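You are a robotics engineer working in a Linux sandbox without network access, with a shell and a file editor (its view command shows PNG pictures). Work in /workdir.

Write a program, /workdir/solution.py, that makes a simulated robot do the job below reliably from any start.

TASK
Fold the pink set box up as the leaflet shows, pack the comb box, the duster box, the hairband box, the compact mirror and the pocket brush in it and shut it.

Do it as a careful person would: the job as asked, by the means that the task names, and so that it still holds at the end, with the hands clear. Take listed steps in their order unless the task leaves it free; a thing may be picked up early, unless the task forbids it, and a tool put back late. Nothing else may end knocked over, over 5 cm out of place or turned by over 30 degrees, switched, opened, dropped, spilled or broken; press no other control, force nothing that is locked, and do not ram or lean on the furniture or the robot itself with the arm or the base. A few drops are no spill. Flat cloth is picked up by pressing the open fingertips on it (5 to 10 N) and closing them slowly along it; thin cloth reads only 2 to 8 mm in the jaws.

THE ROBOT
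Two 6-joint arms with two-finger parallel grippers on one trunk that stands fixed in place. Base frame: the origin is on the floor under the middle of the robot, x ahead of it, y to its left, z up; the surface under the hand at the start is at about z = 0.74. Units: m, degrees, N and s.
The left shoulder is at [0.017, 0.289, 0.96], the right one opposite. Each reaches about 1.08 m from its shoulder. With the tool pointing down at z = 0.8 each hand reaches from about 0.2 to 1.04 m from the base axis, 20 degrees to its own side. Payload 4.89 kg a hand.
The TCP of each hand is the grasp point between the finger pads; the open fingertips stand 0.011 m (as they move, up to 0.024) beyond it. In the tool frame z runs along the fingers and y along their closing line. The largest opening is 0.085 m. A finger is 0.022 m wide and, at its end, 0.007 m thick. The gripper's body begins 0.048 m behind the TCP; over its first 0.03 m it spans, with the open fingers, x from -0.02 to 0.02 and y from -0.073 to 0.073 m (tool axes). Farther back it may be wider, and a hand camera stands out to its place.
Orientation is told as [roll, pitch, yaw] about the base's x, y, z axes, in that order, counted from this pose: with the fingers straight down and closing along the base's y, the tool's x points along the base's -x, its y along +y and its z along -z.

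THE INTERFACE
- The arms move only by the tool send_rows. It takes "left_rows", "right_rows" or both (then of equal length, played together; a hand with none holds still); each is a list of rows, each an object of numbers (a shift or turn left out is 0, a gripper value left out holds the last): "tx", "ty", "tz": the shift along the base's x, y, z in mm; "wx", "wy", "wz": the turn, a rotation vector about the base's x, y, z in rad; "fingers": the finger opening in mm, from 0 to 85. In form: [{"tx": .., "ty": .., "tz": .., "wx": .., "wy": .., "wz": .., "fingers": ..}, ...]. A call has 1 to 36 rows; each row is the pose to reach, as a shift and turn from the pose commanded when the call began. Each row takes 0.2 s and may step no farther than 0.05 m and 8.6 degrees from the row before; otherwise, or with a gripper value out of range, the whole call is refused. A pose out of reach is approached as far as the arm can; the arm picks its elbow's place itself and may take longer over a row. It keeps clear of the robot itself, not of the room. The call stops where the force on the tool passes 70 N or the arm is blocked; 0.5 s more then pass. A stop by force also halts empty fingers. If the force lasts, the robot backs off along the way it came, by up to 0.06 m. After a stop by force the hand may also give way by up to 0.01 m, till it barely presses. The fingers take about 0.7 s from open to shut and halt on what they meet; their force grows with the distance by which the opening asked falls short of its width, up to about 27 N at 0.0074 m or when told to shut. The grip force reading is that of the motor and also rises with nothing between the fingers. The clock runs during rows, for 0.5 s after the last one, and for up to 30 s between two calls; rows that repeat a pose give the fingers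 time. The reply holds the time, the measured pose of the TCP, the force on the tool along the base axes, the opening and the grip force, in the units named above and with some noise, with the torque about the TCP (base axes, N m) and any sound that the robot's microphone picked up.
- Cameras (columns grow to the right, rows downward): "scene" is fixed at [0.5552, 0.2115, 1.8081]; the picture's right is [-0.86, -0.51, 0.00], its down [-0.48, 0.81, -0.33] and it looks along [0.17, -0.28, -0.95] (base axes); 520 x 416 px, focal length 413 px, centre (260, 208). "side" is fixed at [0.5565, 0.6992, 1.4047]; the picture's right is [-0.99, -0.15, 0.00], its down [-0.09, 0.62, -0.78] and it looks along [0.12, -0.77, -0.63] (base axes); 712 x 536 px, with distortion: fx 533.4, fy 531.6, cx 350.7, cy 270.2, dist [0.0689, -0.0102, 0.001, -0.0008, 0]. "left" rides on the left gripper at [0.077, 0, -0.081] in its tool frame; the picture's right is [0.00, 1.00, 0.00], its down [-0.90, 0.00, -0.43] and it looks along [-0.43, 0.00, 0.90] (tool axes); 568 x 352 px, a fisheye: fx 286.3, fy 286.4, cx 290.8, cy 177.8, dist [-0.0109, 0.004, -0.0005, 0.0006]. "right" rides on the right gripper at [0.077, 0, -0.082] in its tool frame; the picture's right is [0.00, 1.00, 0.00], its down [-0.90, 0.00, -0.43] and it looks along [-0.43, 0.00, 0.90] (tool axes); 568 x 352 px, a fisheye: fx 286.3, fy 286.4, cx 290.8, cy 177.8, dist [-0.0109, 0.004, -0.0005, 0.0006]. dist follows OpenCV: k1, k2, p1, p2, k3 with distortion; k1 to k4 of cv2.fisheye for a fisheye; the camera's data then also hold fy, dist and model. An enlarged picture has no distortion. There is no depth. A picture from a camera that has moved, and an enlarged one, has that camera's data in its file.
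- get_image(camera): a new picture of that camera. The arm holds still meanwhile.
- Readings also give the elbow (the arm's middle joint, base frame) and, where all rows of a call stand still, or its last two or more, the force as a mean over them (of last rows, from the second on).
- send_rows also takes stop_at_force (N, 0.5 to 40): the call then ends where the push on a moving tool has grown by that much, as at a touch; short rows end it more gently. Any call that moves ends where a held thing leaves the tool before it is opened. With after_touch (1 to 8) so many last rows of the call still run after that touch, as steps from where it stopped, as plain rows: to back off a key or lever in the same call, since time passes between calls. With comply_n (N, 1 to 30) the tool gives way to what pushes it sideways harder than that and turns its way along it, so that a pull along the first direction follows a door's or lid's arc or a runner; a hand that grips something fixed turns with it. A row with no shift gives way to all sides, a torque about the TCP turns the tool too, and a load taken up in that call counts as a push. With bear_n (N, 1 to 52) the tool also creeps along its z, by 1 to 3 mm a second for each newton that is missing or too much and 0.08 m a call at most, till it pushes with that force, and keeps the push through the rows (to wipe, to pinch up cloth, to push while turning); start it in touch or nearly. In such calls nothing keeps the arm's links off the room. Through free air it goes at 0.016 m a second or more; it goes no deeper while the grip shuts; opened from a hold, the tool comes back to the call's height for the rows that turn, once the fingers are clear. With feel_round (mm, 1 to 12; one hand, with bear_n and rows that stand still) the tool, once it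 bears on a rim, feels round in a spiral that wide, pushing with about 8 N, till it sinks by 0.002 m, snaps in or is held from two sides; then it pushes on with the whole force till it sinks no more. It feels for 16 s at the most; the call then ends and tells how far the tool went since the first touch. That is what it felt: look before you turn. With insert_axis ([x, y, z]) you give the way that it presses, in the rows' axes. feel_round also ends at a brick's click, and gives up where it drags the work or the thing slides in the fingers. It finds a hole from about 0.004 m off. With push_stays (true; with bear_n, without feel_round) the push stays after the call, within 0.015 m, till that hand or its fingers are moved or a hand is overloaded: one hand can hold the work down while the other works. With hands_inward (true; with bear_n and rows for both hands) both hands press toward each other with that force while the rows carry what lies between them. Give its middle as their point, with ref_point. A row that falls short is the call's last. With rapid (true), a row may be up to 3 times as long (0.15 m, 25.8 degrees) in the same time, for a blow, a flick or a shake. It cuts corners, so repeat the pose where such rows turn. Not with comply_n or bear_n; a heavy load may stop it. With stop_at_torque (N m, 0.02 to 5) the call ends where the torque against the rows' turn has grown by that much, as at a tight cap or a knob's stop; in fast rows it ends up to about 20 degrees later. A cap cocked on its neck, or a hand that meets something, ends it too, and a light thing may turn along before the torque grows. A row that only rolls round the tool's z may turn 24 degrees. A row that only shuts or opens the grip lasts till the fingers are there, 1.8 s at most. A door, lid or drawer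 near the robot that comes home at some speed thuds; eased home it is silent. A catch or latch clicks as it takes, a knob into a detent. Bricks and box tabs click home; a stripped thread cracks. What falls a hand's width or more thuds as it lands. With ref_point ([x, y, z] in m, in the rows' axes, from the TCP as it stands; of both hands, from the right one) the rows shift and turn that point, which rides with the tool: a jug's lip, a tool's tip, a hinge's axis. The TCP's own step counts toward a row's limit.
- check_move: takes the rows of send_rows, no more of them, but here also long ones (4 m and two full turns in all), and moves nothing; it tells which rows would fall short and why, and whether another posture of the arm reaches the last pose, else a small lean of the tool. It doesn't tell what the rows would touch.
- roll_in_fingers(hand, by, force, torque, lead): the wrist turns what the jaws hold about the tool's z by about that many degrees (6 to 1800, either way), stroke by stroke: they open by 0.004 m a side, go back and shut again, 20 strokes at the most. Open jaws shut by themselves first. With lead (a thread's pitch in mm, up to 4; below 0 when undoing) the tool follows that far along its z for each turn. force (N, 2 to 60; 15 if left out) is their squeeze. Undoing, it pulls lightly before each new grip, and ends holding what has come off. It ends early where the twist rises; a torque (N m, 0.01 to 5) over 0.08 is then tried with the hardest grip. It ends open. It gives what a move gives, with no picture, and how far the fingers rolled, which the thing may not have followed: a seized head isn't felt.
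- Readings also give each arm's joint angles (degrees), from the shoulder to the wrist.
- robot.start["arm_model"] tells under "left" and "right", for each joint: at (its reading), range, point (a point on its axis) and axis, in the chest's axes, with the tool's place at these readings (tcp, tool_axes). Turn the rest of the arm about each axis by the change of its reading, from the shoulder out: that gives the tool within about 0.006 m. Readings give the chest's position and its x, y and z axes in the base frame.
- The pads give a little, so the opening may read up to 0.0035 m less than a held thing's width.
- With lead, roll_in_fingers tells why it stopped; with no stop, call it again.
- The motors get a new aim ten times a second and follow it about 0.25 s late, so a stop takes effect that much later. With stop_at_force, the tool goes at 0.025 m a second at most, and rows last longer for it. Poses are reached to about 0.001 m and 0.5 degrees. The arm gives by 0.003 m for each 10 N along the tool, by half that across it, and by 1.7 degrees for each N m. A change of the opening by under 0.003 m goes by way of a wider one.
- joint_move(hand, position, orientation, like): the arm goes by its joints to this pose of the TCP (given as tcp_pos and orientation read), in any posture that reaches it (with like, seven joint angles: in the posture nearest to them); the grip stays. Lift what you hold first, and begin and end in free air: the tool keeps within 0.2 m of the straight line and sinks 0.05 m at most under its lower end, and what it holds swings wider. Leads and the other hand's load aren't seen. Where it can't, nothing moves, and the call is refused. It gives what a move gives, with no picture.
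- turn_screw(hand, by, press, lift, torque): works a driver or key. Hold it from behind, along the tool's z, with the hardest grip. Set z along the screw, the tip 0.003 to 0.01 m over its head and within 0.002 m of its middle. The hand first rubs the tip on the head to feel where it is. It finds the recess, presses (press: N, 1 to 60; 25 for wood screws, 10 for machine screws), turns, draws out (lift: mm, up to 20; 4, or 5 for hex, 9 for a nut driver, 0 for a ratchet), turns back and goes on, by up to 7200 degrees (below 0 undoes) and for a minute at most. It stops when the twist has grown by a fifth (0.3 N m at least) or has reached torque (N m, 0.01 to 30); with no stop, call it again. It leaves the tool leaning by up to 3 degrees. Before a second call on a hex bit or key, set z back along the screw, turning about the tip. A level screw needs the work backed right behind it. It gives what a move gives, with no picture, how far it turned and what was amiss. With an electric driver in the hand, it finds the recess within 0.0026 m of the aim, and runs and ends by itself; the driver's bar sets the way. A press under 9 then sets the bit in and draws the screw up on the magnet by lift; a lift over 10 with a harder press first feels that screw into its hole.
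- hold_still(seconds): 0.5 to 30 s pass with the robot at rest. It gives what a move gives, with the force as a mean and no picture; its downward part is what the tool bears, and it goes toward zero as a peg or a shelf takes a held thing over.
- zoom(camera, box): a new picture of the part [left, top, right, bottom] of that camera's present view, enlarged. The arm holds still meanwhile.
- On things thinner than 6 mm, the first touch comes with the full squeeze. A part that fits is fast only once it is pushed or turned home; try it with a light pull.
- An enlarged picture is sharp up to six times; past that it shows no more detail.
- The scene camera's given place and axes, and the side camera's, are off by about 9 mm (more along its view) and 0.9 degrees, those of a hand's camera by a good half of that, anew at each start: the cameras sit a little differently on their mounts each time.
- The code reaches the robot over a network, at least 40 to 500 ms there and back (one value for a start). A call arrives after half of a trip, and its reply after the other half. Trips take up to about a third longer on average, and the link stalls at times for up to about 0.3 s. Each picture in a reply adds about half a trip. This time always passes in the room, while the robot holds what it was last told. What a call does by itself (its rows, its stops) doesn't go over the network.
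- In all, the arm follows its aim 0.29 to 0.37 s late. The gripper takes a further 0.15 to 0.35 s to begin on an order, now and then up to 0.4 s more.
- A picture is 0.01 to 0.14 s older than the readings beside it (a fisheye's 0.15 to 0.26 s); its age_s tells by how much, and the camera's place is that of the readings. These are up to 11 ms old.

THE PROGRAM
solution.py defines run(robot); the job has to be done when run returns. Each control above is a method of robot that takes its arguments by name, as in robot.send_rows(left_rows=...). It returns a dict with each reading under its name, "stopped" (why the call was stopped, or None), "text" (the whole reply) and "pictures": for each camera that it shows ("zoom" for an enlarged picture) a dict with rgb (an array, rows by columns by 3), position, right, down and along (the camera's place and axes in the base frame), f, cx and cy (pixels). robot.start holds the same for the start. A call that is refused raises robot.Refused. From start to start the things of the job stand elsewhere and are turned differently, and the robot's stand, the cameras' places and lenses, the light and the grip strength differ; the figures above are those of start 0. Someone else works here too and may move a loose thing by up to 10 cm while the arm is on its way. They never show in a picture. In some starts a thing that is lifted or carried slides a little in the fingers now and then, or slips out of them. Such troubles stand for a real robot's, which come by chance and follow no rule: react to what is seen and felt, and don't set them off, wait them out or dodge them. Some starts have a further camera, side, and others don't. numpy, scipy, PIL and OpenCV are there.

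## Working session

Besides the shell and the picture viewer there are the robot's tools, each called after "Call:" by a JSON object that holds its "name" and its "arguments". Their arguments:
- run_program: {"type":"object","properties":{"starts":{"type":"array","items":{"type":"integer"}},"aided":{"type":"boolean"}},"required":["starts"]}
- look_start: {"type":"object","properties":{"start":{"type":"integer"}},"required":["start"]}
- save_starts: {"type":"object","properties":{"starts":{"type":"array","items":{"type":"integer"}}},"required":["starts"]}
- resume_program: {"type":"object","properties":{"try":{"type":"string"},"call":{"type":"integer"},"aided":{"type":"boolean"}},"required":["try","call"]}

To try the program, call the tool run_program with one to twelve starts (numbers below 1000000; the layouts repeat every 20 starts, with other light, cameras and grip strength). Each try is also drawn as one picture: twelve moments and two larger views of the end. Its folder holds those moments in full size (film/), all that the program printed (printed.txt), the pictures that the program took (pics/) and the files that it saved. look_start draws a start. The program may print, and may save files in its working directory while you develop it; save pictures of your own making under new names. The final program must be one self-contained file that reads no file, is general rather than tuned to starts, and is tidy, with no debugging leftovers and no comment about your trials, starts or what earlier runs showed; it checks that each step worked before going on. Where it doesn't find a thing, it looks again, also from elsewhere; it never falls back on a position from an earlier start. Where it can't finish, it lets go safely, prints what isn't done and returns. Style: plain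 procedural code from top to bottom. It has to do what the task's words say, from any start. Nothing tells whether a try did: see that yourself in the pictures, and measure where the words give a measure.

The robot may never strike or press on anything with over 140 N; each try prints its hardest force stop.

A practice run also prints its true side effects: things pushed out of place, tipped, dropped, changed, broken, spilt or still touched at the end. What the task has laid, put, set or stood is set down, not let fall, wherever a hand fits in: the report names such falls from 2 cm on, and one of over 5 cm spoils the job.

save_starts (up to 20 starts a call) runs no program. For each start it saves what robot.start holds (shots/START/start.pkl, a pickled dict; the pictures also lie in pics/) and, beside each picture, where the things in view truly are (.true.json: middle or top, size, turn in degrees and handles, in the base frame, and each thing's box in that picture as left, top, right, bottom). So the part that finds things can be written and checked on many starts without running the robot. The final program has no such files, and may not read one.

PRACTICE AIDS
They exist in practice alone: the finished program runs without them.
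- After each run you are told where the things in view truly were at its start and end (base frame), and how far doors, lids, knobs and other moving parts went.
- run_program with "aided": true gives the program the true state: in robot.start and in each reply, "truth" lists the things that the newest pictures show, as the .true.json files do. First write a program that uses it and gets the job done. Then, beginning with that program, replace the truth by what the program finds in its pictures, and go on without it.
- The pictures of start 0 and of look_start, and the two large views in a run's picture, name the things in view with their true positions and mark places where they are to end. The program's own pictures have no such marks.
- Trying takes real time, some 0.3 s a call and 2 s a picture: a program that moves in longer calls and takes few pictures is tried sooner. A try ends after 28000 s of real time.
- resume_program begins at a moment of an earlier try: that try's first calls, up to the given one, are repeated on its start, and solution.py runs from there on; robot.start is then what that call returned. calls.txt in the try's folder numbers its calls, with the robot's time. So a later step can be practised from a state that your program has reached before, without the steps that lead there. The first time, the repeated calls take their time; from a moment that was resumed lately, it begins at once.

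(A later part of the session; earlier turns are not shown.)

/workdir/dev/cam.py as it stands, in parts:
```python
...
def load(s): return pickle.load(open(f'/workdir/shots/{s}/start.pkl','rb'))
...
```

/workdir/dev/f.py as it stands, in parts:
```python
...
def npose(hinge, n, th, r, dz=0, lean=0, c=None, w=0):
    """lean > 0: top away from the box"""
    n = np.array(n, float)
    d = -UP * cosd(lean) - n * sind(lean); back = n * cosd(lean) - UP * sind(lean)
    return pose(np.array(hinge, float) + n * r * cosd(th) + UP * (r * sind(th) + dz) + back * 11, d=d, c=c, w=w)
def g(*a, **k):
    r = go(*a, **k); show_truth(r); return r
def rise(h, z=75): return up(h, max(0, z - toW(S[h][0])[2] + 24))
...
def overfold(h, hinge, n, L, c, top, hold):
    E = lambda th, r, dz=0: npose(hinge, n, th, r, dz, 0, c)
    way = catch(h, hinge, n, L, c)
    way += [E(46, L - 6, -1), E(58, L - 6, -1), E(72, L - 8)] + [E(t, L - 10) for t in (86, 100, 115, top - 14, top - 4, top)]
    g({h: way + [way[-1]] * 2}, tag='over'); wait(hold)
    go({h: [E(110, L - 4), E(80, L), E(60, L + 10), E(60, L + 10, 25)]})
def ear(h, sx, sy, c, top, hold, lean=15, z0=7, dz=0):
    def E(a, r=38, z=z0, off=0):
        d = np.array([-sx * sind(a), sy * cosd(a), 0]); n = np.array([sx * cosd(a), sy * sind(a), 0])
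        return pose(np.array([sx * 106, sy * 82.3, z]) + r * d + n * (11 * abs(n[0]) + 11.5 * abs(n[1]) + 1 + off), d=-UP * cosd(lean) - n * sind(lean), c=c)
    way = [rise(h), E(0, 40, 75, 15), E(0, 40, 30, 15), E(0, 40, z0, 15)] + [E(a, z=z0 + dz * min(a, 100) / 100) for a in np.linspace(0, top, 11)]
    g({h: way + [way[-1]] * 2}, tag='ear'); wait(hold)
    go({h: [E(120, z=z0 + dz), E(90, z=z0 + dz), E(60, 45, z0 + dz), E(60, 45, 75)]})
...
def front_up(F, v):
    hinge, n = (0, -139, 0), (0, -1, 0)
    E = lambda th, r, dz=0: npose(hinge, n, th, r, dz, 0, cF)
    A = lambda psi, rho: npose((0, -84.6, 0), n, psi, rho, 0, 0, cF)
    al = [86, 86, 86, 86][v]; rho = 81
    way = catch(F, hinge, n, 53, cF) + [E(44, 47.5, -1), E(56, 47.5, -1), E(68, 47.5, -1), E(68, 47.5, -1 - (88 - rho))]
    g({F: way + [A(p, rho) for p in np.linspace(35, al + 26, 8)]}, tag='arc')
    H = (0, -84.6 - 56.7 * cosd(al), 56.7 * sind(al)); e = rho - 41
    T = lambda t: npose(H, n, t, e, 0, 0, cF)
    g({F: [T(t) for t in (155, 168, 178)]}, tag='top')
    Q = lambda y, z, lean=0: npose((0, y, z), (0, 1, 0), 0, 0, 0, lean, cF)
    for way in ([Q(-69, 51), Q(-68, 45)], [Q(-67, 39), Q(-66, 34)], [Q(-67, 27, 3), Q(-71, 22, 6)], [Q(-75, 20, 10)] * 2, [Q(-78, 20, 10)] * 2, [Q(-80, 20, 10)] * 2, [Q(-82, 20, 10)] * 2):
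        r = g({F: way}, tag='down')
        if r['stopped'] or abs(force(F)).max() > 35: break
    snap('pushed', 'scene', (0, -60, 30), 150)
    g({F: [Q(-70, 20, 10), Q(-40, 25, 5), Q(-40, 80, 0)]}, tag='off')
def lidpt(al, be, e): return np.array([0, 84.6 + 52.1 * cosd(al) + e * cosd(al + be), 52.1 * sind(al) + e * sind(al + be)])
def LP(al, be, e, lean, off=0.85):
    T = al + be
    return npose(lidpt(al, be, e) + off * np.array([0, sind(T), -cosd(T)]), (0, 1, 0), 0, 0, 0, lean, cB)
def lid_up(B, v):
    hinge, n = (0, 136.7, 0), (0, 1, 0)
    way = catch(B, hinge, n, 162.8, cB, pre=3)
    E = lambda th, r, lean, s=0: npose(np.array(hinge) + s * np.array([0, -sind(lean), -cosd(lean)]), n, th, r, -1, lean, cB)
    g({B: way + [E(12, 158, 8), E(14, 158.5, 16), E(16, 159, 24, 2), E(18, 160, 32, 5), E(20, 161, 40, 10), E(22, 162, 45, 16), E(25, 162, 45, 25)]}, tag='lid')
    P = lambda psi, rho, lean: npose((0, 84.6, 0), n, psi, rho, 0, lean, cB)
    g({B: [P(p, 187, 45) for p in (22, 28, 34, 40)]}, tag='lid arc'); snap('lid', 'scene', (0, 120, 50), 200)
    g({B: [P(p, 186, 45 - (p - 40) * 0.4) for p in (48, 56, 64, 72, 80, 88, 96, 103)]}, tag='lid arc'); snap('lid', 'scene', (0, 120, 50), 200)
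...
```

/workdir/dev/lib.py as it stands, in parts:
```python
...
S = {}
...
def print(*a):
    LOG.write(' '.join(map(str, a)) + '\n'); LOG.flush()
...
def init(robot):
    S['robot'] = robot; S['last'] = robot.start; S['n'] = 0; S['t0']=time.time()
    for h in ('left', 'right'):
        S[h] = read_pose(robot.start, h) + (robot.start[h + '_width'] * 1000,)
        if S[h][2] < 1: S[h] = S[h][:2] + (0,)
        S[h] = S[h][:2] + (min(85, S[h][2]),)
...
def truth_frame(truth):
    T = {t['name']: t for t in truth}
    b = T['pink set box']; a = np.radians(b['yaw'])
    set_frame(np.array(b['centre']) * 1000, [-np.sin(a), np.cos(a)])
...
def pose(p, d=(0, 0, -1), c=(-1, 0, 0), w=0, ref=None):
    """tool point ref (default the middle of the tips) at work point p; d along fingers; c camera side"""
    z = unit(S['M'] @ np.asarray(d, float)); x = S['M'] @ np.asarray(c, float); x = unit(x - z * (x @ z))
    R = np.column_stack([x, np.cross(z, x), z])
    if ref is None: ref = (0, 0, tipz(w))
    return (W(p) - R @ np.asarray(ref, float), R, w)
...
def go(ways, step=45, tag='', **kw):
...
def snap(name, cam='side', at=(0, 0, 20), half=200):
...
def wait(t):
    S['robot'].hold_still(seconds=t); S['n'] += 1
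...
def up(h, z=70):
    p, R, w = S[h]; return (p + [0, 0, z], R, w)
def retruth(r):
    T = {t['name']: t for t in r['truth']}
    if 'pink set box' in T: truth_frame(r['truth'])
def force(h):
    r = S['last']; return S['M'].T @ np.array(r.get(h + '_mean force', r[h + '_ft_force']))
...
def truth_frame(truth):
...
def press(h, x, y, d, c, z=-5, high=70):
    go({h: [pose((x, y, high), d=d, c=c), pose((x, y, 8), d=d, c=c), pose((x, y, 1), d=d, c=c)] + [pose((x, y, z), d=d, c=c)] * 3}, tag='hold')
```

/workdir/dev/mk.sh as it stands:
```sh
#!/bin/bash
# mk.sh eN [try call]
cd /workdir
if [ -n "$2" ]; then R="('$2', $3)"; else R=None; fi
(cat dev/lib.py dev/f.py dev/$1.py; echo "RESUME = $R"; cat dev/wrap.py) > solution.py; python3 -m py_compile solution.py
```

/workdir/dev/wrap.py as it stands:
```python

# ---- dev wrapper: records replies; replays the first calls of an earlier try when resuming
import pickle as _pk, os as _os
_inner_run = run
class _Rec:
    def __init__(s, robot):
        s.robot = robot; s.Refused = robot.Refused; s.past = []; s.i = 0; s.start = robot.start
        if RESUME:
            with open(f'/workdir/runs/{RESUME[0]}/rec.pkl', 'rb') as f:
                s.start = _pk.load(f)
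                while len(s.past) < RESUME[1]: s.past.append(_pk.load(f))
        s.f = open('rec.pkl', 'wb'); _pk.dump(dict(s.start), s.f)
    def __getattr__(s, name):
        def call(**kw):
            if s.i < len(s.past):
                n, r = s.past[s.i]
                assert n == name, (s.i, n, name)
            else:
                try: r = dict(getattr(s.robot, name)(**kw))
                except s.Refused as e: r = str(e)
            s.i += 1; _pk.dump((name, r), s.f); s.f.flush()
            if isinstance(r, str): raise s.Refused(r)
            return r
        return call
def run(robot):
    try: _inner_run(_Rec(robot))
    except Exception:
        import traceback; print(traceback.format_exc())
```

```bash
cd /workdir; python3 dev/lg.py 021_start11 | head -90; cat runs/021_start11/calls.txt | head -60
```

```text
===== 021_start11
[5] t=13.4 over w=0.3 Fl=[ 4.9 -0.7 7.8] Fr=[-2.3 1. 17.3] | box=(-2,-0,162.0,t0) lfear=-20 lside=148 lbear=-20
[8] snap sideA | box=(-2,-0,162.0,t0) lfear=-12 lside=88 lbear=-12
[11] t=32.0 over w=0.3 Fl=[-3.7 0.3 7.9] Fr=[ 2.6 1.8 16.6] | box=(4,1,161.0,t0) rfear=-19 rside=147 rbear=-19
[14] snap sideB | box=(4,1,161.0,t0) rfear=-9 rside=87 rbear=-9
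[15] t=45.4 ear w=0.3 Fl=[ 0.2 -0.5 -0.1] Fr=[ 1.8 1.2 16.5] | rfear=160 rside=83
[18] t=55.2 ear w=0.3 Fl=[-0.3 -0.6 0.4] Fr=[ 1.9 1.4 17. ] | lfear=160 lside=84
[21] snap ears | lfear=91
[24] t=71.0 arc w=0.3 Fl=[-0.4 -0.1 1. ] Fr=[ 0.3 2.2 16.1] | iwall=52 wtop=10 fwall=88 rfear=91
[25] t=72.5 top w=0.3 Fl=[-1.9 0.6 1.2] Fr=[ 0.7 0.9 16.4] | iwall=76 wtop=13 fwall=90
[26] t=73.7 down w=0.3 Fl=[-2.8 -1.8 15.7] Fr=[ 1.2 1.9 16.1] | iwall=98
[27] t=75.0 down w=0.3 Fl=[ 0.4 3.3 22.8] Fr=[ 1.5 1.1 15.6] | iwall=108 wtop=18
[28] t=76.2 down w=0.3 Fl=[-1.3 12.6 27.5] Fr=[ 2.3 0.3 16.1] | iwall=113 wtop=31
[29] t=77.5 down w=0.3 Fl=[2.1 9.6 9.5] Fr=[ 1.9 1. 17. ] | iwall=116 wtop=48 lside=87
[30] t=78.7 down w=0.3 Fl=[1.3 4.2 0.7] Fr=[ 0.5 0.9 17.3] | iwall=118 wtop=56
[31] t=79.9 down w=0.3 Fl=[-0.4 2.6 -0.1] Fr=[-0.1 1. 16.6] | iwall=124 rside=88
[32] t=81.2 down w=0.3 Fl=[-0.2 5.8 -0.3] Fr=[ 0.6 0.6 16.7] | 
[33] snap pushed | 
[34] t=83.3 off w=0.3 Fl=[0.3 0.4 0.4] Fr=[ 1.3 0.4 16.4] | iwall=71 wtop=29 fwall=51 rfear=89 lfear=89
[35] snap frontup | 
[38] t=94.7 ear w=0.0 Fl=[-7.1 1.4 20.2] Fr=[0.1 0.1 0.1] | rbear=158 fwall=48 rside=83
[41] t=104.5 ear w=0.0 Fl=[-4.9 1.1 19.5] Fr=[ 0. 0.4 -0.1] | lbear=158 lside=84
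[44] snap backears | lbear=90
[49] t=123.1 over w=0.0 Fl=[-4.2 0.3 20. ] Fr=[ 0.8 -0.1 1.6] | llwing=157 rbear=91
[52] snap wingA | llwing=90
[55] t=138.6 over w=0.0 Fl=[-0.8 0.3 19. ] Fr=[-1.1 -0.7 1.1] | rlwing=153
[58] snap wingB | rlwing=88
[61] t=154.8 over w=0.0 Fl=[-0.7 -1.6 19.2] Fr=[0.5 0.9 1.2] | lflap=153
[64] snap flap | lflap=88
[69] t=172.8 lid w=0.0 Fl=[-3. -2.2 22.8] Fr=[-0.2 -0.2 -0.2] | box=(0,-4,161.0,t0) lid=12
[70] t=174.4 lid arc w=0.0 Fl=[-1.5 -2.3 23.3] Fr=[-0.5 -0. -0.3] | box=(0,-4,161.0,t0) lid=16
[71] snap lid | box=(0,-4,161.0,t0)
[72] t=178.1 lid arc w=0.0 Fl=[-1.6 -0.8 21.9] Fr=[-0.6 0.5 0.6] | box=(0,-4,161.0,t0)
[73] snap lid | box=(0,-4,161.0,t0)
[75] t=182.8 close 125 w=0.0 Fl=[ 0.3 0.2 -0.4] Fr=[-1.9 1.6 7.1] | box=(2,-119,161.0,t0) lid=25 bwall=57
[76] t=185.4 close 145 w=0.0 Fl=[ 0.6 -0.4 0.1] Fr=[-0.1 0.4 0.8] | box=(1,-136,161.0,t0) lid=15 bwall=69
[77] t=186.8 close 158 w=0.0 Fl=[ 0. -4.9 1. ] Fr=[-0.5 7.2 4. ] | box=(0,-137,161.0,t0) lid=13 bwall=74 lflap=85
[78] snap close | box=(0,-137,161.0,t0)
[79] t=188.8 close 165 w=0.0 Fl=[-1.1 -0.1 -0.9] Fr=[ 0.6 -0.3 0. ] | box=(-1,-169,161.0,t1) lid=11 bwall=67 lflap=149
[80] t=190.0 close 170 w=0.0 Fl=[-2.1 -3. 0.6] Fr=[0. 5. 5.4] | box=(-0,-170,161.0,t0) lid=29 bwall=55 lflap=152
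[81] snap close | box=(-0,-170,161.0,t0)
[82] t=191.8 close 175 w=0.0 Fl=[ 2.7 -7.9 -12.6] Fr=[-2.7 11.1 16.7] | box=(-0,-176,161.0,t1) lid=41 bwall=46
[83] t=192.8 close 179 w=0.0 Fl=[ 2.4 -9.4 -18.5] Fr=[-2.9 13.1 22.6] | box=(-0,-183,161.0,t3) lid=48 bwall=40
[84] t=193.9 close 181 w=0.0 Fl=[ 3.5 -10.9 -21.7] Fr=[-2.7 13.6 24.9] | box=(-0,-186,161.0,t4) lid=52 bwall=37
[85] snap close | box=(-0,-186,161.0,t4)
[88] snap end | box=(1,-142,161.0,t41) lid=15 lflap=149 bwall=28
[90] snap end | box=(1,-141,161.0,t41)

1 2.6 s send_rows
2 4.8 s send_rows
3 7.3 s send_rows
4 9.5 s send_rows
5 13.4 s send_rows
6 20.1 s hold_still
7 21.8 s send_rows
8 22.0 s zoom
9 25.9 s send_rows
10 28.2 s send_rows
11 32.0 s send_rows
12 38.8 s hold_still
13 40.4 s send_rows
14 40.6 s zoom
15 45.4 s send_rows
16 48.1 s hold_still
17 50.1 s send_rows
18 55.2 s send_rows
19 57.9 s hold_still
20 60.0 s send_rows
21 60.2 s zoom
22 64.8 s send_rows
23 67.0 s send_rows
24 71.0 s send_rows
25 72.5 s send_rows
26 73.7 s send_rows
27 75.0 s send_rows
28 76.2 s send_rows
29 77.5 s send_rows
30 78.7 s send_rows
31 79.9 s send_rows
32 81.2 s send_rows
33 81.4 s zoom
34 83.3 s send_rows
35 83.5 s zoom
36 87.2 s send_rows
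37 89.4 s send_rows
38 94.7 s send_rows
39 97.4 s hold_still
40 99.5 s send_rows
41 104.5 s send_rows
42 107.2 s hold_still
43 109.3 s send_rows
44 109.6 s zoom
45 111.8 s send_rows
46 114.8 s send_rows
47 117.0 s send_rows
48 119.3 s send_rows
49 123.1 s send_rows
50 126.8 s hold_still
51 128.5 s send_rows
52 128.7 s zoom
53 132.5 s send_rows
54 134.7 s send_rows
55 138.6 s send_rows
56 142.3 s hold_still
57 143.9 s send_rows
58 144.1 s zoom
59 148.7 s send_rows
60 151.0 s send_rows
```

View /workdir/start0/pics/000_side.png

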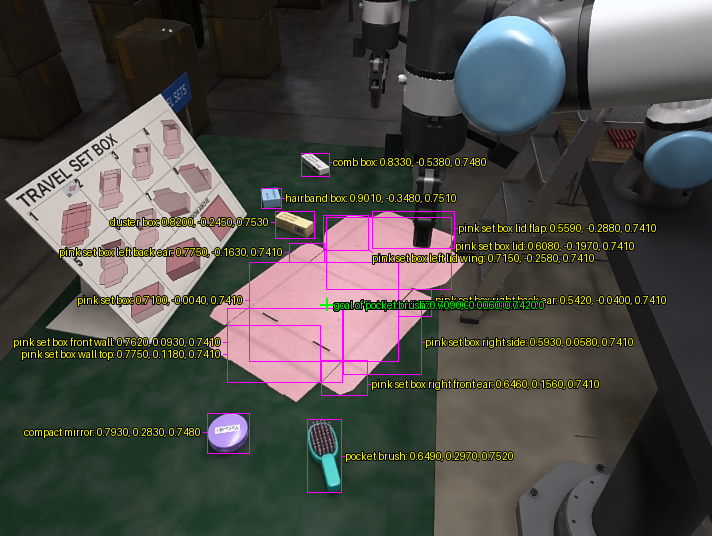

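```bash
cd /workdir; ls runs/021_start11; python3 - <<'E'
import pickle
f=open('runs/021_start11/rec.pkl','rb'); st=pickle.load(f)
R=[]
while True:
    try: R.append(pickle.load(f))
    except EOFError: break
print(R[31][1]['text'][:3000])
for t in R[32][1]['truth']: print(t)
E
```

```text
calls.txt
film
film.png
log.txt
pics
printed.txt
rec.pkl
s008_sideA.png
s014_sideB.png
s021_ears.png
s033_pushed.png
s035_frontup.png
s044_backears.png
s052_wingA.png
s058_wingB.png
s064_flap.png
s071_lid.png
s073_lid.png
s078_close.png
s081_close.png
s085_close.png
s088_end.png
s090_end.png
solution.py
time_s: 81.2
left_tcp_pos: [0.7006, 0.22, 0.7817]
left_orientation: [-0.1, 9.9, -109.0]
left_ft_force: [-2.1, -5.4, -0.3]
left_moment: [-0.11, 0.03, 0.03]
left_width: 0.0003
left_gripper_force: 33.9
left_joint angles: [9.4, 40.0, 0.0, 93.3, 134.7, 99.7, -99.7]
left_elbow: [0.3256, 0.3691, 1.291]
right_tcp_pos: [0.6592, 0.0881, 0.767]
right_orientation: [-0.2, -11.7, 71.7]
right_ft_force: [0.4, -0.8, 16.7]
right_moment: [-0.11, 0.02, 0.01]
right_width: 0.0
right_gripper_force: 33.8
right_joint angles: [28.0, 50.1, 0.0, 78.4, 137.2, 82.1, -43.0]
right_elbow: [0.3423, -0.2619, 1.2321]
left joints allow a turn about the tool's z of: [70.0, -270.0]
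chest position: [-0.0002, -0.0, 0.96]
chest axes: [[1.0, 0.0, 0.0004], [0.0, 1.0, 0.0002], [-0.0004, -0.0002, 1.0]]
{'name': 'pink set box', 'centre': [0.68, 0.159, 0.741], 'size': [0.212, 0.169, 0.002], 'yaw': 161.0, 'tilt': 0, 'foot_top_z': [0.74, 0.742]}
{'name': 'comb box', 'centre': [0.719, -0.364, 0.748], 'size': [0.096, 0.03, 0.016], 'yaw': 169.0, 'tilt': 0, 'foot_top_z': [0.74, 0.756]}
{'name': 'pink set box inside', 'top': [0.68, 0.158, 0.742], 'size': [0.186, 0.136], 'yaw': 161.0}
{'name': 'duster box', 'centre': [0.506, -0.296, 0.753], 'size': [0.084, 0.028, 0.026], 'yaw': 103.0, 'tilt': 0, 'foot_top_z': [0.74, 0.766]}
{'name': 'hairband box', 'centre': [0.805, -0.23, 0.751], 'size': [0.052, 0.04, 0.022], 'yaw': -42.0, 'tilt': 0, 'foot_top_z': [0.74, 0.762]}
{'name': 'compact mirror', 'centre': [0.568, 0.443, 0.748], 'size': [0.055, 0.055, 0.017], 'yaw': 58.0, 'tilt': 0, 'foot_top_z': [0.74, 0.757]}
{'name': 'pocket brush', 'centre': [0.7, 0.472, 0.752], 'size': [0.102, 0.04, 0.025], 'yaw': -32.0, 'tilt': 0, 'foot_top_z': [0.74, 0.765]}
{'name': 'pink set box inner wall', 'centre': [0.706, 0.235, 0.77], 'handles': [[0.706, 0.235, 0.752]], 'moves': 'turns', 'axis': [0.95, -0.32, 0.0], 'pivot': [0.706, 0.235, 0.796], 'now': 124.0, 'shut_open': [90.0, 0.0]}
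{'name': 'pink set box wall top', 'centre': [0.706, 0.237, 0.794], 'moves': 'turns', 'axis': [0.95, -0.32, 0.0], 'pivot': [0.707, 0.239, 0.793], 'now': 55.5, 'shut_open': [90.0, 0.0]}
{'name': 'pink set box front wall', 'centre': [0.707, 0.239, 0.767], 'moves': 'turns', 'axis': [0.95, -0.32, 0.0], 'pivot': [0.707, 0.239, 0.741], 'now': 90.4, 'shut_open': [90.0, 0.0]}
{'name': 'pink set box back wall', 'centre': [0.645, 0.054, 0.741], 'moves': 'turns', 'axis': [-0.95, 0.32, 0.0], 'pivot': [0.653, 0.079, 0.741], 'now': 0.2, 'shut_open': [90.0, 0.0]}
{'name': 'pink set box right front ear', 'centre': [0.633, 0.262, 0.768], 'handles': [[0.655, 0.254, 0.764]], 'moves': 'turns', 'axis': [0.03, -0.01, -1.0], 'pivot': [0.605, 0.271, 0.767], 'now': 90.0, 'shut_open': [90.0, 0.0]}
{'name': 'pink set box left front ear', 'centre': [0.78, 0.212, 0.768], 'handles': [[0.758, 0.219, 0.758]], 'moves': 'turns', 'axis': [0.03, -0.01, 1.0], 'pivot': [0.808, 0.202, 0.767], 'now': 90.0, 'shut_open': [90.0, 0.0]}
{'name': 'pink set box left back ear', 'centre': [0.751, 0.019, 0.766], 'handles': [[0.749, -0.002, 0.756]], 'moves': 'turns', 'axis': [-0.03, 0.01, -1.0], 'pivot': [0.755, 0.047, 0.767], 'now': -11.8, 'shut_open': [90.0, 0.0]}
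{'name': 'pink set box right back ear', 'centre': [0.539, 0.091, 0.766], 'handles': [[0.53, 0.072, 0.762]], 'moves': 'turns', 'axis': [-0.03, 0.01, 1.0], 'pivot': [0.553, 0.115, 0.767], 'now': -9.4, 'shut_open': [90.0, 0.0]}
{'name': 'pink set box right side', 'centre': [0.579, 0.193, 0.767], 'moves': 'turns', 'axis': [0.32, 0.95, 0.0], 'pivot': [0.58, 0.193, 0.741], 'now': 88.2, 'shut_open': [90.0, 0.0]}
```

View /workdir/runs/021_start11/s033_pushed.png

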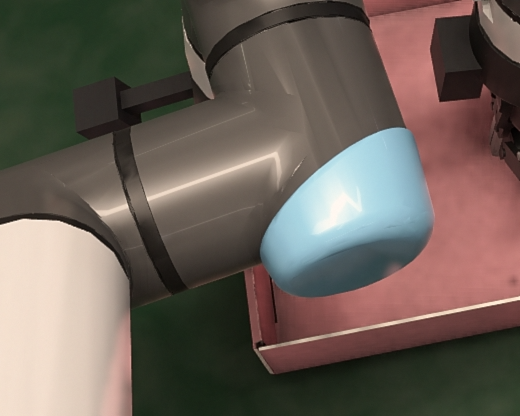

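```bash
cd /workdir; python3 - <<'E'
s=open('dev/f.py').read()
s=s.replace("""    snap('pushed', 'scene', (0, -60, 30), 150)
    g({F: [Q(-70, 20, 10), Q(-40, 25, 5), Q(-40, 80, 0)]}, tag='off')
""","""    snap('pushed', 'scene', (0, -60, 30), 150)
    return Q
""")
open('dev/f.py','w').write(s)
E
cat > dev/e18.py <<'E'
def run(robot):
    init(robot); truth_frame(robot.start['truth']); v = 0
    F, B = S['F'], S['B']
    go({F: [pose((120, -60, 75), c=cN)], B: [pose((0, 70, 75), d=dB, c=cB)]})
    press(B, 0, 70, dB, cB)
    sd = (153, 6)
    overfold(F, (106, -60, 0), (1, 0, 0), 52.3, cN, *sd)
    retruth(snap('sideA'))
    overfold(F, (-106, -60, 0), (-1, 0, 0), 52.3, cN, *sd)
    retruth(snap('sideB'))
    k = dict(z0=7, dz=0)
    ear(F, -1, -1, cN, 163, 2, **k); ear(F, 1, -1, cN, 163, 2, **k); retruth(snap('ears'))
    Q = front_up(F, v)
    for y, z in ((-82, 17), (-82, 14), (-82, 11), (-83, 8), (-83, 5)):
        r = g({F: [Q(y, z, 10)] * 2}, tag=f'drag {y} {z}'); print(r['text'][-300:] if 'click' in r['text'] else '')
    snap('dragged', 'side', (0, -60, 30), 120)
    g({F: [Q(-70, 10, 10), Q(-40, 25, 5), Q(-40, 80, 0)]}, tag='off')
    snap('off', 'side', (0, -60, 30), 120)
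E
dev/mk.sh e18 021_start11 33
```

```text
(no output)
```

Call:
{"name": "resume_program", "arguments": {"try": "021_start11", "call": 33, "aided": true}}

```text
start 11: the program ran to its end; ended at 91 s after 8 calls; force stops 0; side effects: travel box is still touched; picture: runs/022_start11/film.png
truly, at the start (base frame, m): pink set box middle [0.679, 0.159, 0.741], turned 162.0 degrees; comb box middle [0.719, -0.364, 0.748], turned 169.0 degrees; pink set box inside top [0.679, 0.158, 0.742], turned 162.0 degrees; duster box middle [0.506, -0.296, 0.753], turned 103.0 degrees; hairband box middle [0.805, -0.23, 0.751], turned -42.0 degrees; compact mirror middle [0.568, 0.443, 0.748], turned 58.0 degrees; pocket brush middle [0.7, 0.472, 0.752], turned -32.0 degrees; pink set box inner wall middle [0.732, 0.318, 0.741], turned to -0.0 degrees (shut 90.0, open 0.0); pink set box wall top middle [0.723, 0.291, 0.741], turned to -0.0 degrees (shut 90.0, open 0.0); pink set box right front ear middle [0.59, 0.307, 0.741], turned to -0.0 degrees (shut 90.0, open 0.0); pink set box lid flap middle [0.578, -0.145, 0.741], turned to 0.0 degrees (shut 90.0, open 0.0); pink set box front wall middle [0.714, 0.264, 0.741], turned to -0.0 degrees (shut 90.0, open 0.0); pink set box lid middle [0.61, -0.047, 0.741], turned to 0.0 degrees (shut 90.0, open 0.0); pink set box right lid wing middle [0.492, -0.012, 0.741], turned to 0.0 degrees (shut 90.0, open 0.0); pink set box left front ear middle [0.84, 0.223, 0.741], turned to -0.0 degrees (shut 90.0, open 0.0); pink set box left lid wing middle [0.726, -0.09, 0.741], turned to 0.0 degrees (shut 90.0, open 0.0)
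truly, at the end (base frame, m): pink set box middle [0.68, 0.159, 0.741], turned 161.0 degrees; comb box middle [0.719, -0.364, 0.748], turned 169.0 degrees; pink set box inside top [0.68, 0.158, 0.742], turned 161.0 degrees; duster box middle [0.506, -0.296, 0.753], turned 103.0 degrees; hairband box middle [0.805, -0.23, 0.751], turned -42.0 degrees; compact mirror middle [0.568, 0.443, 0.748], turned 58.0 degrees; pocket brush middle [0.7, 0.472, 0.752], turned -32.0 degrees; pink set box back wall middle [0.645, 0.054, 0.741], turned to 0.2 degrees (shut 90.0, open 0.0); pink set box inner wall middle [0.71, 0.248, 0.797], turned to 74.3 degrees (shut 90.0, open 0.0); pink set box wall top middle [0.718, 0.27, 0.784], turned to 30.0 degrees (shut 90.0, open 0.0); pink set box front wall middle [0.713, 0.255, 0.762], turned to 51.9 degrees (shut 90.0, open 0.0); pink set box left back ear middle [0.752, 0.019, 0.766], turned to -11.8 degrees (shut 90.0, open 0.0); pink set box right front ear middle [0.633, 0.263, 0.768], turned to 88.7 degrees (shut 90.0, open 0.0); pink set box right back ear middle [0.539, 0.091, 0.766], turned to -9.4 degrees (shut 90.0, open 0.0); pink set box left front ear middle [0.78, 0.213, 0.768], turned to 88.7 degrees (shut 90.0, open 0.0); pink set box left side middle [0.781, 0.125, 0.767], turned to 88.3 degrees (shut 90.0, open 0.0)
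truly, parts that move: pink set box inner wall turns from 90 (shut) to 0 (open) degrees: -0 at the start, -0 to 124.1 on the way, 74.3 at the end; pink set box wall top turns from 90 (shut) to 0 (open) degrees: -0 at the start, -0 to 56.4 on the way, 30 at the end; pink set box right front ear turns from 90 (shut) to 0 (open) degrees: -0 at the start, -24.7 to 159.6 on the way, 88.7 at the end; pink set box lid flap turns from 90 (shut) to 0 (open) degrees: 0 at the start, 0 to 0 on the way, 0 at the end; pink set box front wall turns from 90 (shut) to 0 (open) degrees: -0 at the start, -0 to 90.6 on the way, 51.9 at the end; pink set box lid turns from 90 (shut) to 0 (open) degrees: 0 at the start, -0.1 to 0 on the way, -0.1 at the end; pink set box right lid wing turns from 90 (shut) to 0 (open) degrees: 0 at the start, 0 to 0 on the way, 0 at the end; pink set box left front ear turns from 90 (shut) to 0 (open) degrees: -0 at the start, -27.7 to 160.3 on the way, 88.7 at the end
```

```bash
cd /workdir; python3 dev/lg.py 022_start11 | tail -12; python3 dev/sheet.py 022_start11 's03[49]\|s04' 2 700 ; ls runs/022_start11; cat dev/sheet.py
```

```text
[31] t=79.9 down w=0.3 Fl=[-0.4 2.6 -0.1] Fr=[-0.1 1. 16.6] | iwall=124 rside=88
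[32] t=81.2 down w=0.3 Fl=[-0.2 5.8 -0.3] Fr=[ 0.6 0.6 16.7] | 
[33] snap pushed | 
[34] t=83.6 drag -82 17 w=0.3 Fl=[-1.3 6.7 3.5] Fr=[ 1.6 -0.3 16.3] | 
[35] t=84.9 drag -82 14 w=0.3 Fl=[-0.3 8.9 4. ] Fr=[ 0.4 -0.4 16.3] | 
[36] t=86.1 drag -82 11 w=0.3 Fl=[-0.2 8.4 3.1] Fr=[ 1.2 -0.9 16.4] | 
[37] t=87.4 drag -83 8 w=0.3 Fl=[-0.8 8.3 4.4] Fr=[ 0.7 -1.2 16.5] | 
[38] t=88.6 drag -83 5 w=0.3 Fl=[0.4 9.4 5.6] Fr=[ 1.3 -0.5 16.2] | 
[39] snap dragged | 
[40] t=90.8 off w=0.3 Fl=[ 0.4 -0.4 0. ] Fr=[ 1.5 0.1 16. ] | iwall=74 wtop=30 fwall=52 rfear=89 lfear=89
[41] snap off | 

calls.txt
film
film.png
log.txt
pics
printed.txt
rec.pkl
s008_sideA.png
s014_sideB.png
s021_ears.png
s033_pushed.png
s039_dragged.png
s041_off.png
solution.py
import sys, glob, numpy as np
from PIL import Image, ImageDraw
import os
d=sys.argv[1] if len(sys.argv)>1 and sys.argv[1]!='-' else sorted(glob.glob('/workdir/runs/*'))[-1]
if not os.path.isdir(d): d=glob.glob(f'/workdir/runs/{d}*')[0]
fs=sorted(glob.glob(d+'/s[0-9]*.png'))
if len(sys.argv)>2 and sys.argv[2]!='-': fs=[f for f in fs if any(k in os.path.basename(f) for k in sys.argv[2].split(','))]
cols=int(sys.argv[3]) if len(sys.argv)>3 else 3
w=int(sys.argv[4]) if len(sys.argv)>4 else 500; h=int(w*0.76)
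out=Image.new('RGB',(cols*w,((len(fs)+cols-1)//cols)*h))
for i,f in enumerate(fs):
    im=Image.open(f).convert('RGB'); k=min(w/im.width,h/im.height); im=im.resize((int(im.width*k),int(im.height*k)),Image.LANCZOS)
    ImageDraw.Draw(im).text((4,4),os.path.basename(f),fill=(255,255,0)); out.paste(im,((i%cols)*w,(i//cols)*h))
out.save('/workdir/dev/a.png'); print(d,len(fs))Traceback (most recent call last):
    fh = fp.fileno()
         ^^^^^^^^^
AttributeError: '_idat' object has no attribute 'fileno'

During handling of the above exception, another exception occurred:

Traceback (most recent call last):
  File "/workdir/dev/sheet.py", line 14, in <module>
    out.save('/workdir/dev/a.png'); print(d,len(fs))
    ~~~~~~~~^^^^^^^^^^^^^^^^^^^^^^
ValueError: cannot write empty image
```

```bash
cd /workdir; python3 dev/sheet.py 022_start11 s039,s041 2 700
```

```text
/workdir/runs/022_start11 2
```

View /workdir/dev/a.png

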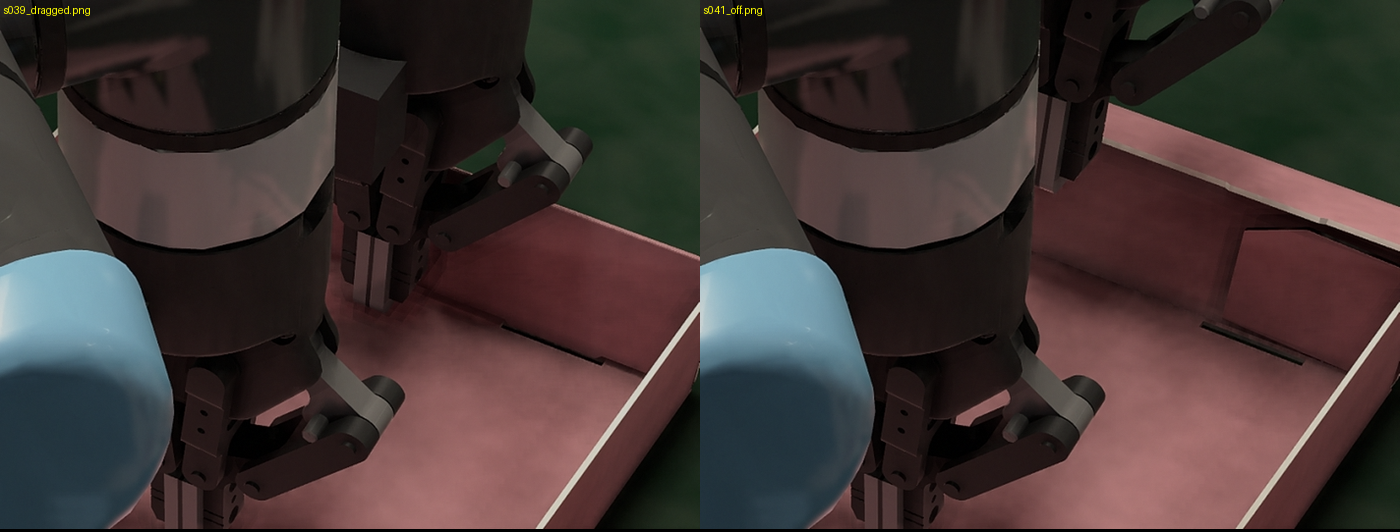

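```bash
cd /workdir; python3 - <<'E'
s=open('dev/e18.py').read()
i=s.index("    for y, z in (")
s=s[:i]+"""    g({F: [Q(-81, 24, 5), Q(-81, 26, 0), Q(-81, 26, 0)]}, tag='upright')
    for y, z in ((-81, 22), (-81, 19), (-81, 16), (-81, 13), (-81, 10), (-81, 7)):
        r = g({F: [Q(y, z, 0)] * 2}, tag=f'drag {y} {z}')
        if abs(force(F)).max() > 40: break
    snap('dragged', 'side', (0, -60, 30), 120)
    g({F: [Q(-78, 24, 0), Q(-40, 25, 5), Q(-40, 80, 0)]}, tag='off')
    snap('off', 'side', (0, -60, 30), 120)
"""
open('dev/e18.py','w').write(s)
E
dev/mk.sh e18 021_start11 33
```

```text
(no output)
```

Call:
{"name": "resume_program", "arguments": {"try": "021_start11", "call": 33, "aided": true}}

```text
start 11: the program ran to its end; ended at 94 s after 10 calls; force stops 0; side effects: travel box is still touched; picture: runs/023_start11/film.png
truly, at the start (base frame, m): pink set box middle [0.679, 0.159, 0.741], turned 162.0 degrees; comb box middle [0.719, -0.364, 0.748], turned 169.0 degrees; pink set box inside top [0.679, 0.158, 0.742], turned 162.0 degrees; duster box middle [0.506, -0.296, 0.753], turned 103.0 degrees; hairband box middle [0.805, -0.23, 0.751], turned -42.0 degrees; compact mirror middle [0.568, 0.443, 0.748], turned 58.0 degrees; pocket brush middle [0.7, 0.472, 0.752], turned -32.0 degrees; pink set box inner wall middle [0.732, 0.318, 0.741], turned to -0.0 degrees (shut 90.0, open 0.0); pink set box wall top middle [0.723, 0.291, 0.741], turned to -0.0 degrees (shut 90.0, open 0.0); pink set box right front ear middle [0.59, 0.307, 0.741], turned to -0.0 degrees (shut 90.0, open 0.0); pink set box lid flap middle [0.578, -0.145, 0.741], turned to 0.0 degrees (shut 90.0, open 0.0); pink set box front wall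 middle [0.714, 0.264, 0.741], turned to -0.0 degrees (shut 90.0, open 0.0); pink set box lid middle [0.61, -0.047, 0.741], turned to 0.0 degrees (shut 90.0, open 0.0); pink set box right lid wing middle [0.492, -0.012, 0.741], turned to 0.0 degrees (shut 90.0, open 0.0); pink set box left front ear middle [0.84, 0.223, 0.741], turned to -0.0 degrees (shut 90.0, open 0.0); pink set box left lid wing middle [0.726, -0.09, 0.741], turned to 0.0 degrees (shut 90.0, open 0.0)
truly, at the end (base frame, m): pink set box middle [0.68, 0.159, 0.741], turned 161.0 degrees; comb box middle [0.719, -0.364, 0.748], turned 169.0 degrees; pink set box inside top [0.68, 0.158, 0.742], turned 161.0 degrees; duster box middle [0.506, -0.296, 0.753], turned 103.0 degrees; hairband box middle [0.805, -0.23, 0.751], turned -42.0 degrees; compact mirror middle [0.568, 0.443, 0.748], turned 58.0 degrees; pocket brush middle [0.7, 0.472, 0.752], turned -32.0 degrees; pink set box back wall middle [0.645, 0.055, 0.741], turned to 0.2 degrees (shut 90.0, open 0.0); pink set box inner wall middle [0.71, 0.246, 0.793], turned to 73.4 degrees (shut 90.0, open 0.0); pink set box wall top middle [0.718, 0.27, 0.784], turned to 39.7 degrees (shut 90.0, open 0.0); pink set box front wall middle [0.713, 0.255, 0.762], turned to 52.0 degrees (shut 90.0, open 0.0); pink set box left back ear middle [0.751, 0.02, 0.766], turned to -11.8 degrees (shut 90.0, open 0.0); pink set box right back ear middle [0.539, 0.092, 0.766], turned to -9.4 degrees (shut 90.0, open 0.0); pink set box right front ear middle [0.633, 0.263, 0.768], turned to 88.5 degrees (shut 90.0, open 0.0); pink set box left front ear middle [0.78, 0.213, 0.768], turned to 88.6 degrees (shut 90.0, open 0.0); pink set box left side middle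 [0.781, 0.125, 0.767], turned to 88.4 degrees (shut 90.0, open 0.0)
truly, parts that move: pink set box inner wall turns from 90 (shut) to 0 (open) degrees: -0 at the start, -0 to 125.6 on the way, 73.4 at the end; pink set box wall top turns from 90 (shut) to 0 (open) degrees: -0 at the start, -0 to 82.7 on the way, 39.7 at the end; pink set box right front ear turns from 90 (shut) to 0 (open) degrees: -0 at the start, -0 to 88.5 on the way, 88.5 at the end; pink set box lid flap turns from 90 (shut) to 0 (open) degrees: 0 at the start, 0 to 0 on the way, 0 at the end; pink set box front wall turns from 90 (shut) to 0 (open) degrees: -0 at the start, -0 to 90.5 on the way, 52 at the end; pink set box lid turns from 90 (shut) to 0 (open) degrees: 0 at the start, -0.2 to 0 on the way, -0.2 at the end; pink set box right lid wing turns from 90 (shut) to 0 (open) degrees: 0 at the start, 0 to 0 on the way, 0 at the end; pink set box left front ear turns from 90 (shut) to 0 (open) degrees: -0 at the start, -0 to 88.6 on the way, 88.6 at the end
```

```bash
cd /workdir; python3 dev/lg.py 023_start11 | tail -12; python3 dev/sheet.py 023_start11 dragged,off 2 700
```

```text
[33] snap pushed | 
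[34] t=83.8 upright w=0.3 Fl=[ 0.3 6.1 -2.6] Fr=[ 1. -0.1 16.6] | box=(-0,-0,161.0,t2) wtop=54 bwall=2
[35] t=85.0 drag -81 22 w=0.3 Fl=[-1.2 4.6 -1.2] Fr=[ 0.9 -0.6 16.4] | iwall=126
[36] t=86.3 drag -81 19 w=0.3 Fl=[-0.8 4.4 1.8] Fr=[ 0.9 -0.7 16.7] | 
[37] t=87.5 drag -81 16 w=0.3 Fl=[0.7 4.9 2. ] Fr=[ 0.3 0.1 16.7] | 
[38] t=88.8 drag -81 13 w=0.3 Fl=[-3.5 3. 9.4] Fr=[ 1.5 -1.4 15.7] | 
[39] t=90.0 drag -81 10 w=0.3 Fl=[-4. 4.2 13.6] Fr=[ 1.9 -1. 15.4] | iwall=117 wtop=63
[40] t=91.2 drag -81 7 w=0.3 Fl=[-4.6 5.3 17. ] Fr=[ 1.7 -1.8 15.8] | iwall=98 wtop=82 lside=89
[41] snap dragged | 
[42] t=93.4 off w=0.3 Fl=[-0.2 -0.2 0.3] Fr=[ 1.5 -0.1 17.1] | iwall=73 wtop=40 fwall=52
[43] snap off | lfear=89

/workdir/runs/023_start11 2
```

```bash
cd /workdir; sed -i 's/for y, z in ((-81, 22).*/for y, z in ((-81, 12), (-81, 7), (-81, 5), (-81, 3), (-82.5, 3), (-84, 3), (-84, 1)):/' dev/e18.py; dev/mk.sh e18 021_start11 33
```

```text
(no output)
```

Call:
{"name": "resume_program", "arguments": {"try": "021_start11", "call": 33, "aided": true}}

```text
start 11: the program ran to its end; ended at 95 s after 11 calls; force stops 0; side effects: travel box is still touched; picture: runs/024_start11/film.png
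truly, at the start (base frame, m): pink set box middle [0.679, 0.159, 0.741], turned 162.0 degrees; comb box middle [0.719, -0.364, 0.748], turned 169.0 degrees; pink set box inside top [0.679, 0.158, 0.742], turned 162.0 degrees; duster box middle [0.506, -0.296, 0.753], turned 103.0 degrees; hairband box middle [0.805, -0.23, 0.751], turned -42.0 degrees; compact mirror middle [0.568, 0.443, 0.748], turned 58.0 degrees; pocket brush middle [0.7, 0.472, 0.752], turned -32.0 degrees; pink set box inner wall middle [0.732, 0.318, 0.741], turned to -0.0 degrees (shut 90.0, open 0.0); pink set box wall top middle [0.723, 0.291, 0.741], turned to -0.0 degrees (shut 90.0, open 0.0); pink set box right front ear middle [0.59, 0.307, 0.741], turned to -0.0 degrees (shut 90.0, open 0.0); pink set box lid flap middle [0.578, -0.145, 0.741], turned to 0.0 degrees (shut 90.0, open 0.0); pink set box front wall middle [0.714, 0.264, 0.741], turned to -0.0 degrees (shut 90.0, open 0.0); pink set box lid middle [0.61, -0.047, 0.741], turned to 0.0 degrees (shut 90.0, open 0.0); pink set box right lid wing middle [0.492, -0.012, 0.741], turned to 0.0 degrees (shut 90.0, open 0.0); pink set box left front ear middle [0.84, 0.223, 0.741], turned to -0.0 degrees (shut 90.0, open 0.0); pink set box left lid wing middle [0.726, -0.09, 0.741], turned to 0.0 degrees (shut 90.0, open 0.0)
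truly, at the end (base frame, m): pink set box middle [0.68, 0.159, 0.741], turned 161.0 degrees; comb box middle [0.719, -0.364, 0.748], turned 169.0 degrees; pink set box inside top [0.68, 0.158, 0.742], turned 161.0 degrees; duster box middle [0.506, -0.296, 0.753], turned 103.0 degrees; hairband box middle [0.805, -0.23, 0.751], turned -42.0 degrees; compact mirror middle [0.568, 0.443, 0.748], turned 58.0 degrees; pocket brush middle [0.7, 0.472, 0.752], turned -32.0 degrees; pink set box back wall middle [0.645, 0.055, 0.741], turned to 0.2 degrees (shut 90.0, open 0.0); pink set box wall top middle [0.707, 0.238, 0.793], turned to 88.8 degrees (shut 90.0, open 0.0); pink set box inner wall middle [0.706, 0.235, 0.768], turned to 90.4 degrees (shut 90.0, open 0.0); pink set box front wall middle [0.708, 0.24, 0.767], turned to 89.5 degrees (shut 90.0, open 0.0); pink set box left back ear middle [0.751, 0.02, 0.767], turned to -11.8 degrees (shut 90.0, open 0.0); pink set box right back ear middle [0.54, 0.092, 0.767], turned to -9.4 degrees (shut 90.0, open 0.0); pink set box left side middle [0.781, 0.125, 0.767], turned to 89.2 degrees (shut 90.0, open 0.0); pink set box right side middle [0.58, 0.194, 0.767], turned to 89.2 degrees (shut 90.0, open 0.0); pink set box lid middle [0.61, -0.047, 0.741], turned to -0.2 degrees (shut 90.0, open 0.0)
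truly, parts that move: pink set box inner wall turns from 90 (shut) to 0 (open) degrees: -0 at the start, -0 to 124.3 on the way, 90.4 at the end; pink set box wall top turns from 90 (shut) to 0 (open) degrees: -0 at the start, -0 to 89.8 on the way, 88.8 at the end; pink set box right front ear turns from 90 (shut) to 0 (open) degrees: -0 at the start, -0 to -0 on the way, -0 at the end; pink set box lid flap turns from 90 (shut) to 0 (open) degrees: 0 at the start, 0 to 0 on the way, 0 at the end; pink set box front wall turns from 90 (shut) to 0 (open) degrees: -0 at the start, -0 to 90.4 on the way, 89.5 at the end; pink set box lid turns from 90 (shut) to 0 (open) degrees: 0 at the start, -0.2 to 0 on the way, -0.2 at the end; pink set box right lid wing turns from 90 (shut) to 0 (open) degrees: 0 at the start, 0 to 0 on the way, 0 at the end; pink set box left front ear turns from 90 (shut) to 0 (open) degrees: -0 at the start, -0 to -0 on the way, -0 at the end
```

```bash
cd /workdir; python3 dev/lg.py 024_start11 | tail -12; grep -i "click\|sound" runs/024_start11/log.txt; python3 dev/sheet.py 024_start11 dragged,off 2 700
```

```text
[34] t=83.8 upright w=0.3 Fl=[ 0.3 6.1 -2.6] Fr=[ 1. -0.1 16.6] | box=(-0,-0,161.0,t2) wtop=54 bwall=2
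[35] t=85.0 drag -81 12 w=0.3 Fl=[-1.5 5.5 9.9] Fr=[ 1.6 -0.8 15.8] | wtop=56
[36] t=86.2 drag -81 7 w=0.3 Fl=[-6.8 7.4 19.1] Fr=[ 1.1 -1.5 15.1] | iwall=97 wtop=83 lside=89
[37] t=87.5 drag -81 5 w=0.3 Fl=[-3. 7.8 18.8] Fr=[ 1.6 -1.7 15.3] | iwall=93 wtop=88
[38] t=88.7 drag -81 3 w=0.3 Fl=[-4.7 4.8 25.3] Fr=[ 2.2 -1.8 15.1] heard: click, click | 
[39] t=90.0 drag -82.5 3 w=0.3 Fl=[-5.4 7.8 25.3] Fr=[ 0.9 -1.6 15.8] | 
[40] t=91.2 drag -84 3 w=0.3 Fl=[-7.1 14.6 26.4] Fr=[ 3.1 -2.3 14.6] | 
[41] t=92.5 drag -84 1 w=0.3 Fl=[-7.2 13.5 27.6] Fr=[ 1.8 -2.5 14.9] | iwall=91 wtop=90
[42] snap dragged | 
[43] t=94.7 off w=0.3 Fl=[-0.5 -0.2 0.8] Fr=[ 1.5 0. 15.9] | 
[44] snap off | 

[38] t=88.7 rt=22 drag -81 3 l err=[-0.   1.2 11.1] 0.6deg w=0.3 Fl=[-4.7  4.8 25.3] Fr=[ 2.2 -1.8 15.1] heard: click, click
/workdir/runs/024_start11 2
```

```bash
cd /workdir; python3 - <<'E'
s=open('dev/e18.py').read()
i=s.index("    g({F: [Q(-81, 24, 5)")
s=s[:i]+"""    g({F: [Q(-81, 24, 5), Q(-81, 24, 0), Q(-81, 14, 0), Q(-81, 8, 0), Q(-81, 4, 0), Q(-81, 1, 0), Q(-81, 1, 0), Q(-81, 1, 0)]}, tag='latch')
    g({F: [Q(-80, 14, 0), Q(-76, 24, 0), Q(-40, 25, 5)]}, tag='off')
    d3 = (0, 0.2, -1)
    go({B: [up(B), pose((-100, 150, 100), c=cN)], F: [pose((0, -45, 30), d=d3, c=cF)]})
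    press(F, 0, -45, d3, cF, high=20)
    ear(B, -1, 1, cN, 163, 2, **k); ear(B, 1, 1, cN, 163, 2, **k); retruth(snap('backears'))
    go({B: [rise(B), pose((150, 260, 90), c=cN)], F: [rise(F, 90)]})
    press(F, 0, 150, dF, cF, high=90)
    overfold(B, (102.5, 260, 0), (1, 0, 0), 45.5, cN, 160, 3)
    overfold(B, (-102.5, 260, 0), (-1, 0, 0), 45.5, cN, 160, 3); retruth(snap('wingB'))
    overfold(B, (0, 298.6, 0), (0, 1, 0), 45.4, cB, 172, 5); retruth(snap('flap'))
    go({F: [rise(F, 90)]})
    press(F, 0, -45, d3, cF, high=90)
    lid_up(B, v); wait(6)
    P = lambda psi, rho, lean: npose((0, 84.6, 0), (0, 1, 0), psi, rho, 0, lean, cB)
    g({B: [P(p, 186, 45 - (p - 40) * 0.4) for p in (96, 88, 80, 72, 64, 56, 48)]}, tag='lid back'); snap('lidrest', 'scene', (0, 120, 50), 200)
    stop = lambda y, z: npose((0, y, z), (0, -1, 0), 0, 0, 0, 35, cF)
    go({F: [pose((0, -45, 90), d=d3, c=cF), stop(-100, 90), stop(-100, 45), stop(-86, 45)]}); retruth(snap('stop', 'scene', (0, 20, 50), 200))
    e = 125
    go({B: [LP(57, 12, e, 42, 25)]})
    for T in ((69, 77, 85), (93, 101), (109, 117, 125), (133, 141), (147, 153), (158, 162), (166, 170), (174, 177), (180, 181)):
        r = g({B: [LP(min(88, t - 12), t - min(88, t - 12), e, max(25, 110 - t)) for t in T]}, step=20, tag=f'close {T}')
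        if T[-1] in (101, 141, 162, 170, 181): snap('close', 'scene', (0, 0, 40), 170)
        if r['stopped'] or abs(force(B)).max() > 25: break
    wait(6)
    go({B: [up(B, 10), up(B, 150)], F: [stop(-130, 45), stop(-180, 150)]}, step=25)
    snap('end', 'side', (0, 0, 40), 170); wait(5); snap('end', 'scene', (0, 0, 40), 170)
"""
open('dev/e19.py','w').write(s)
E
dev/mk.sh e19 021_start11 33
```

```text
(no output)
```

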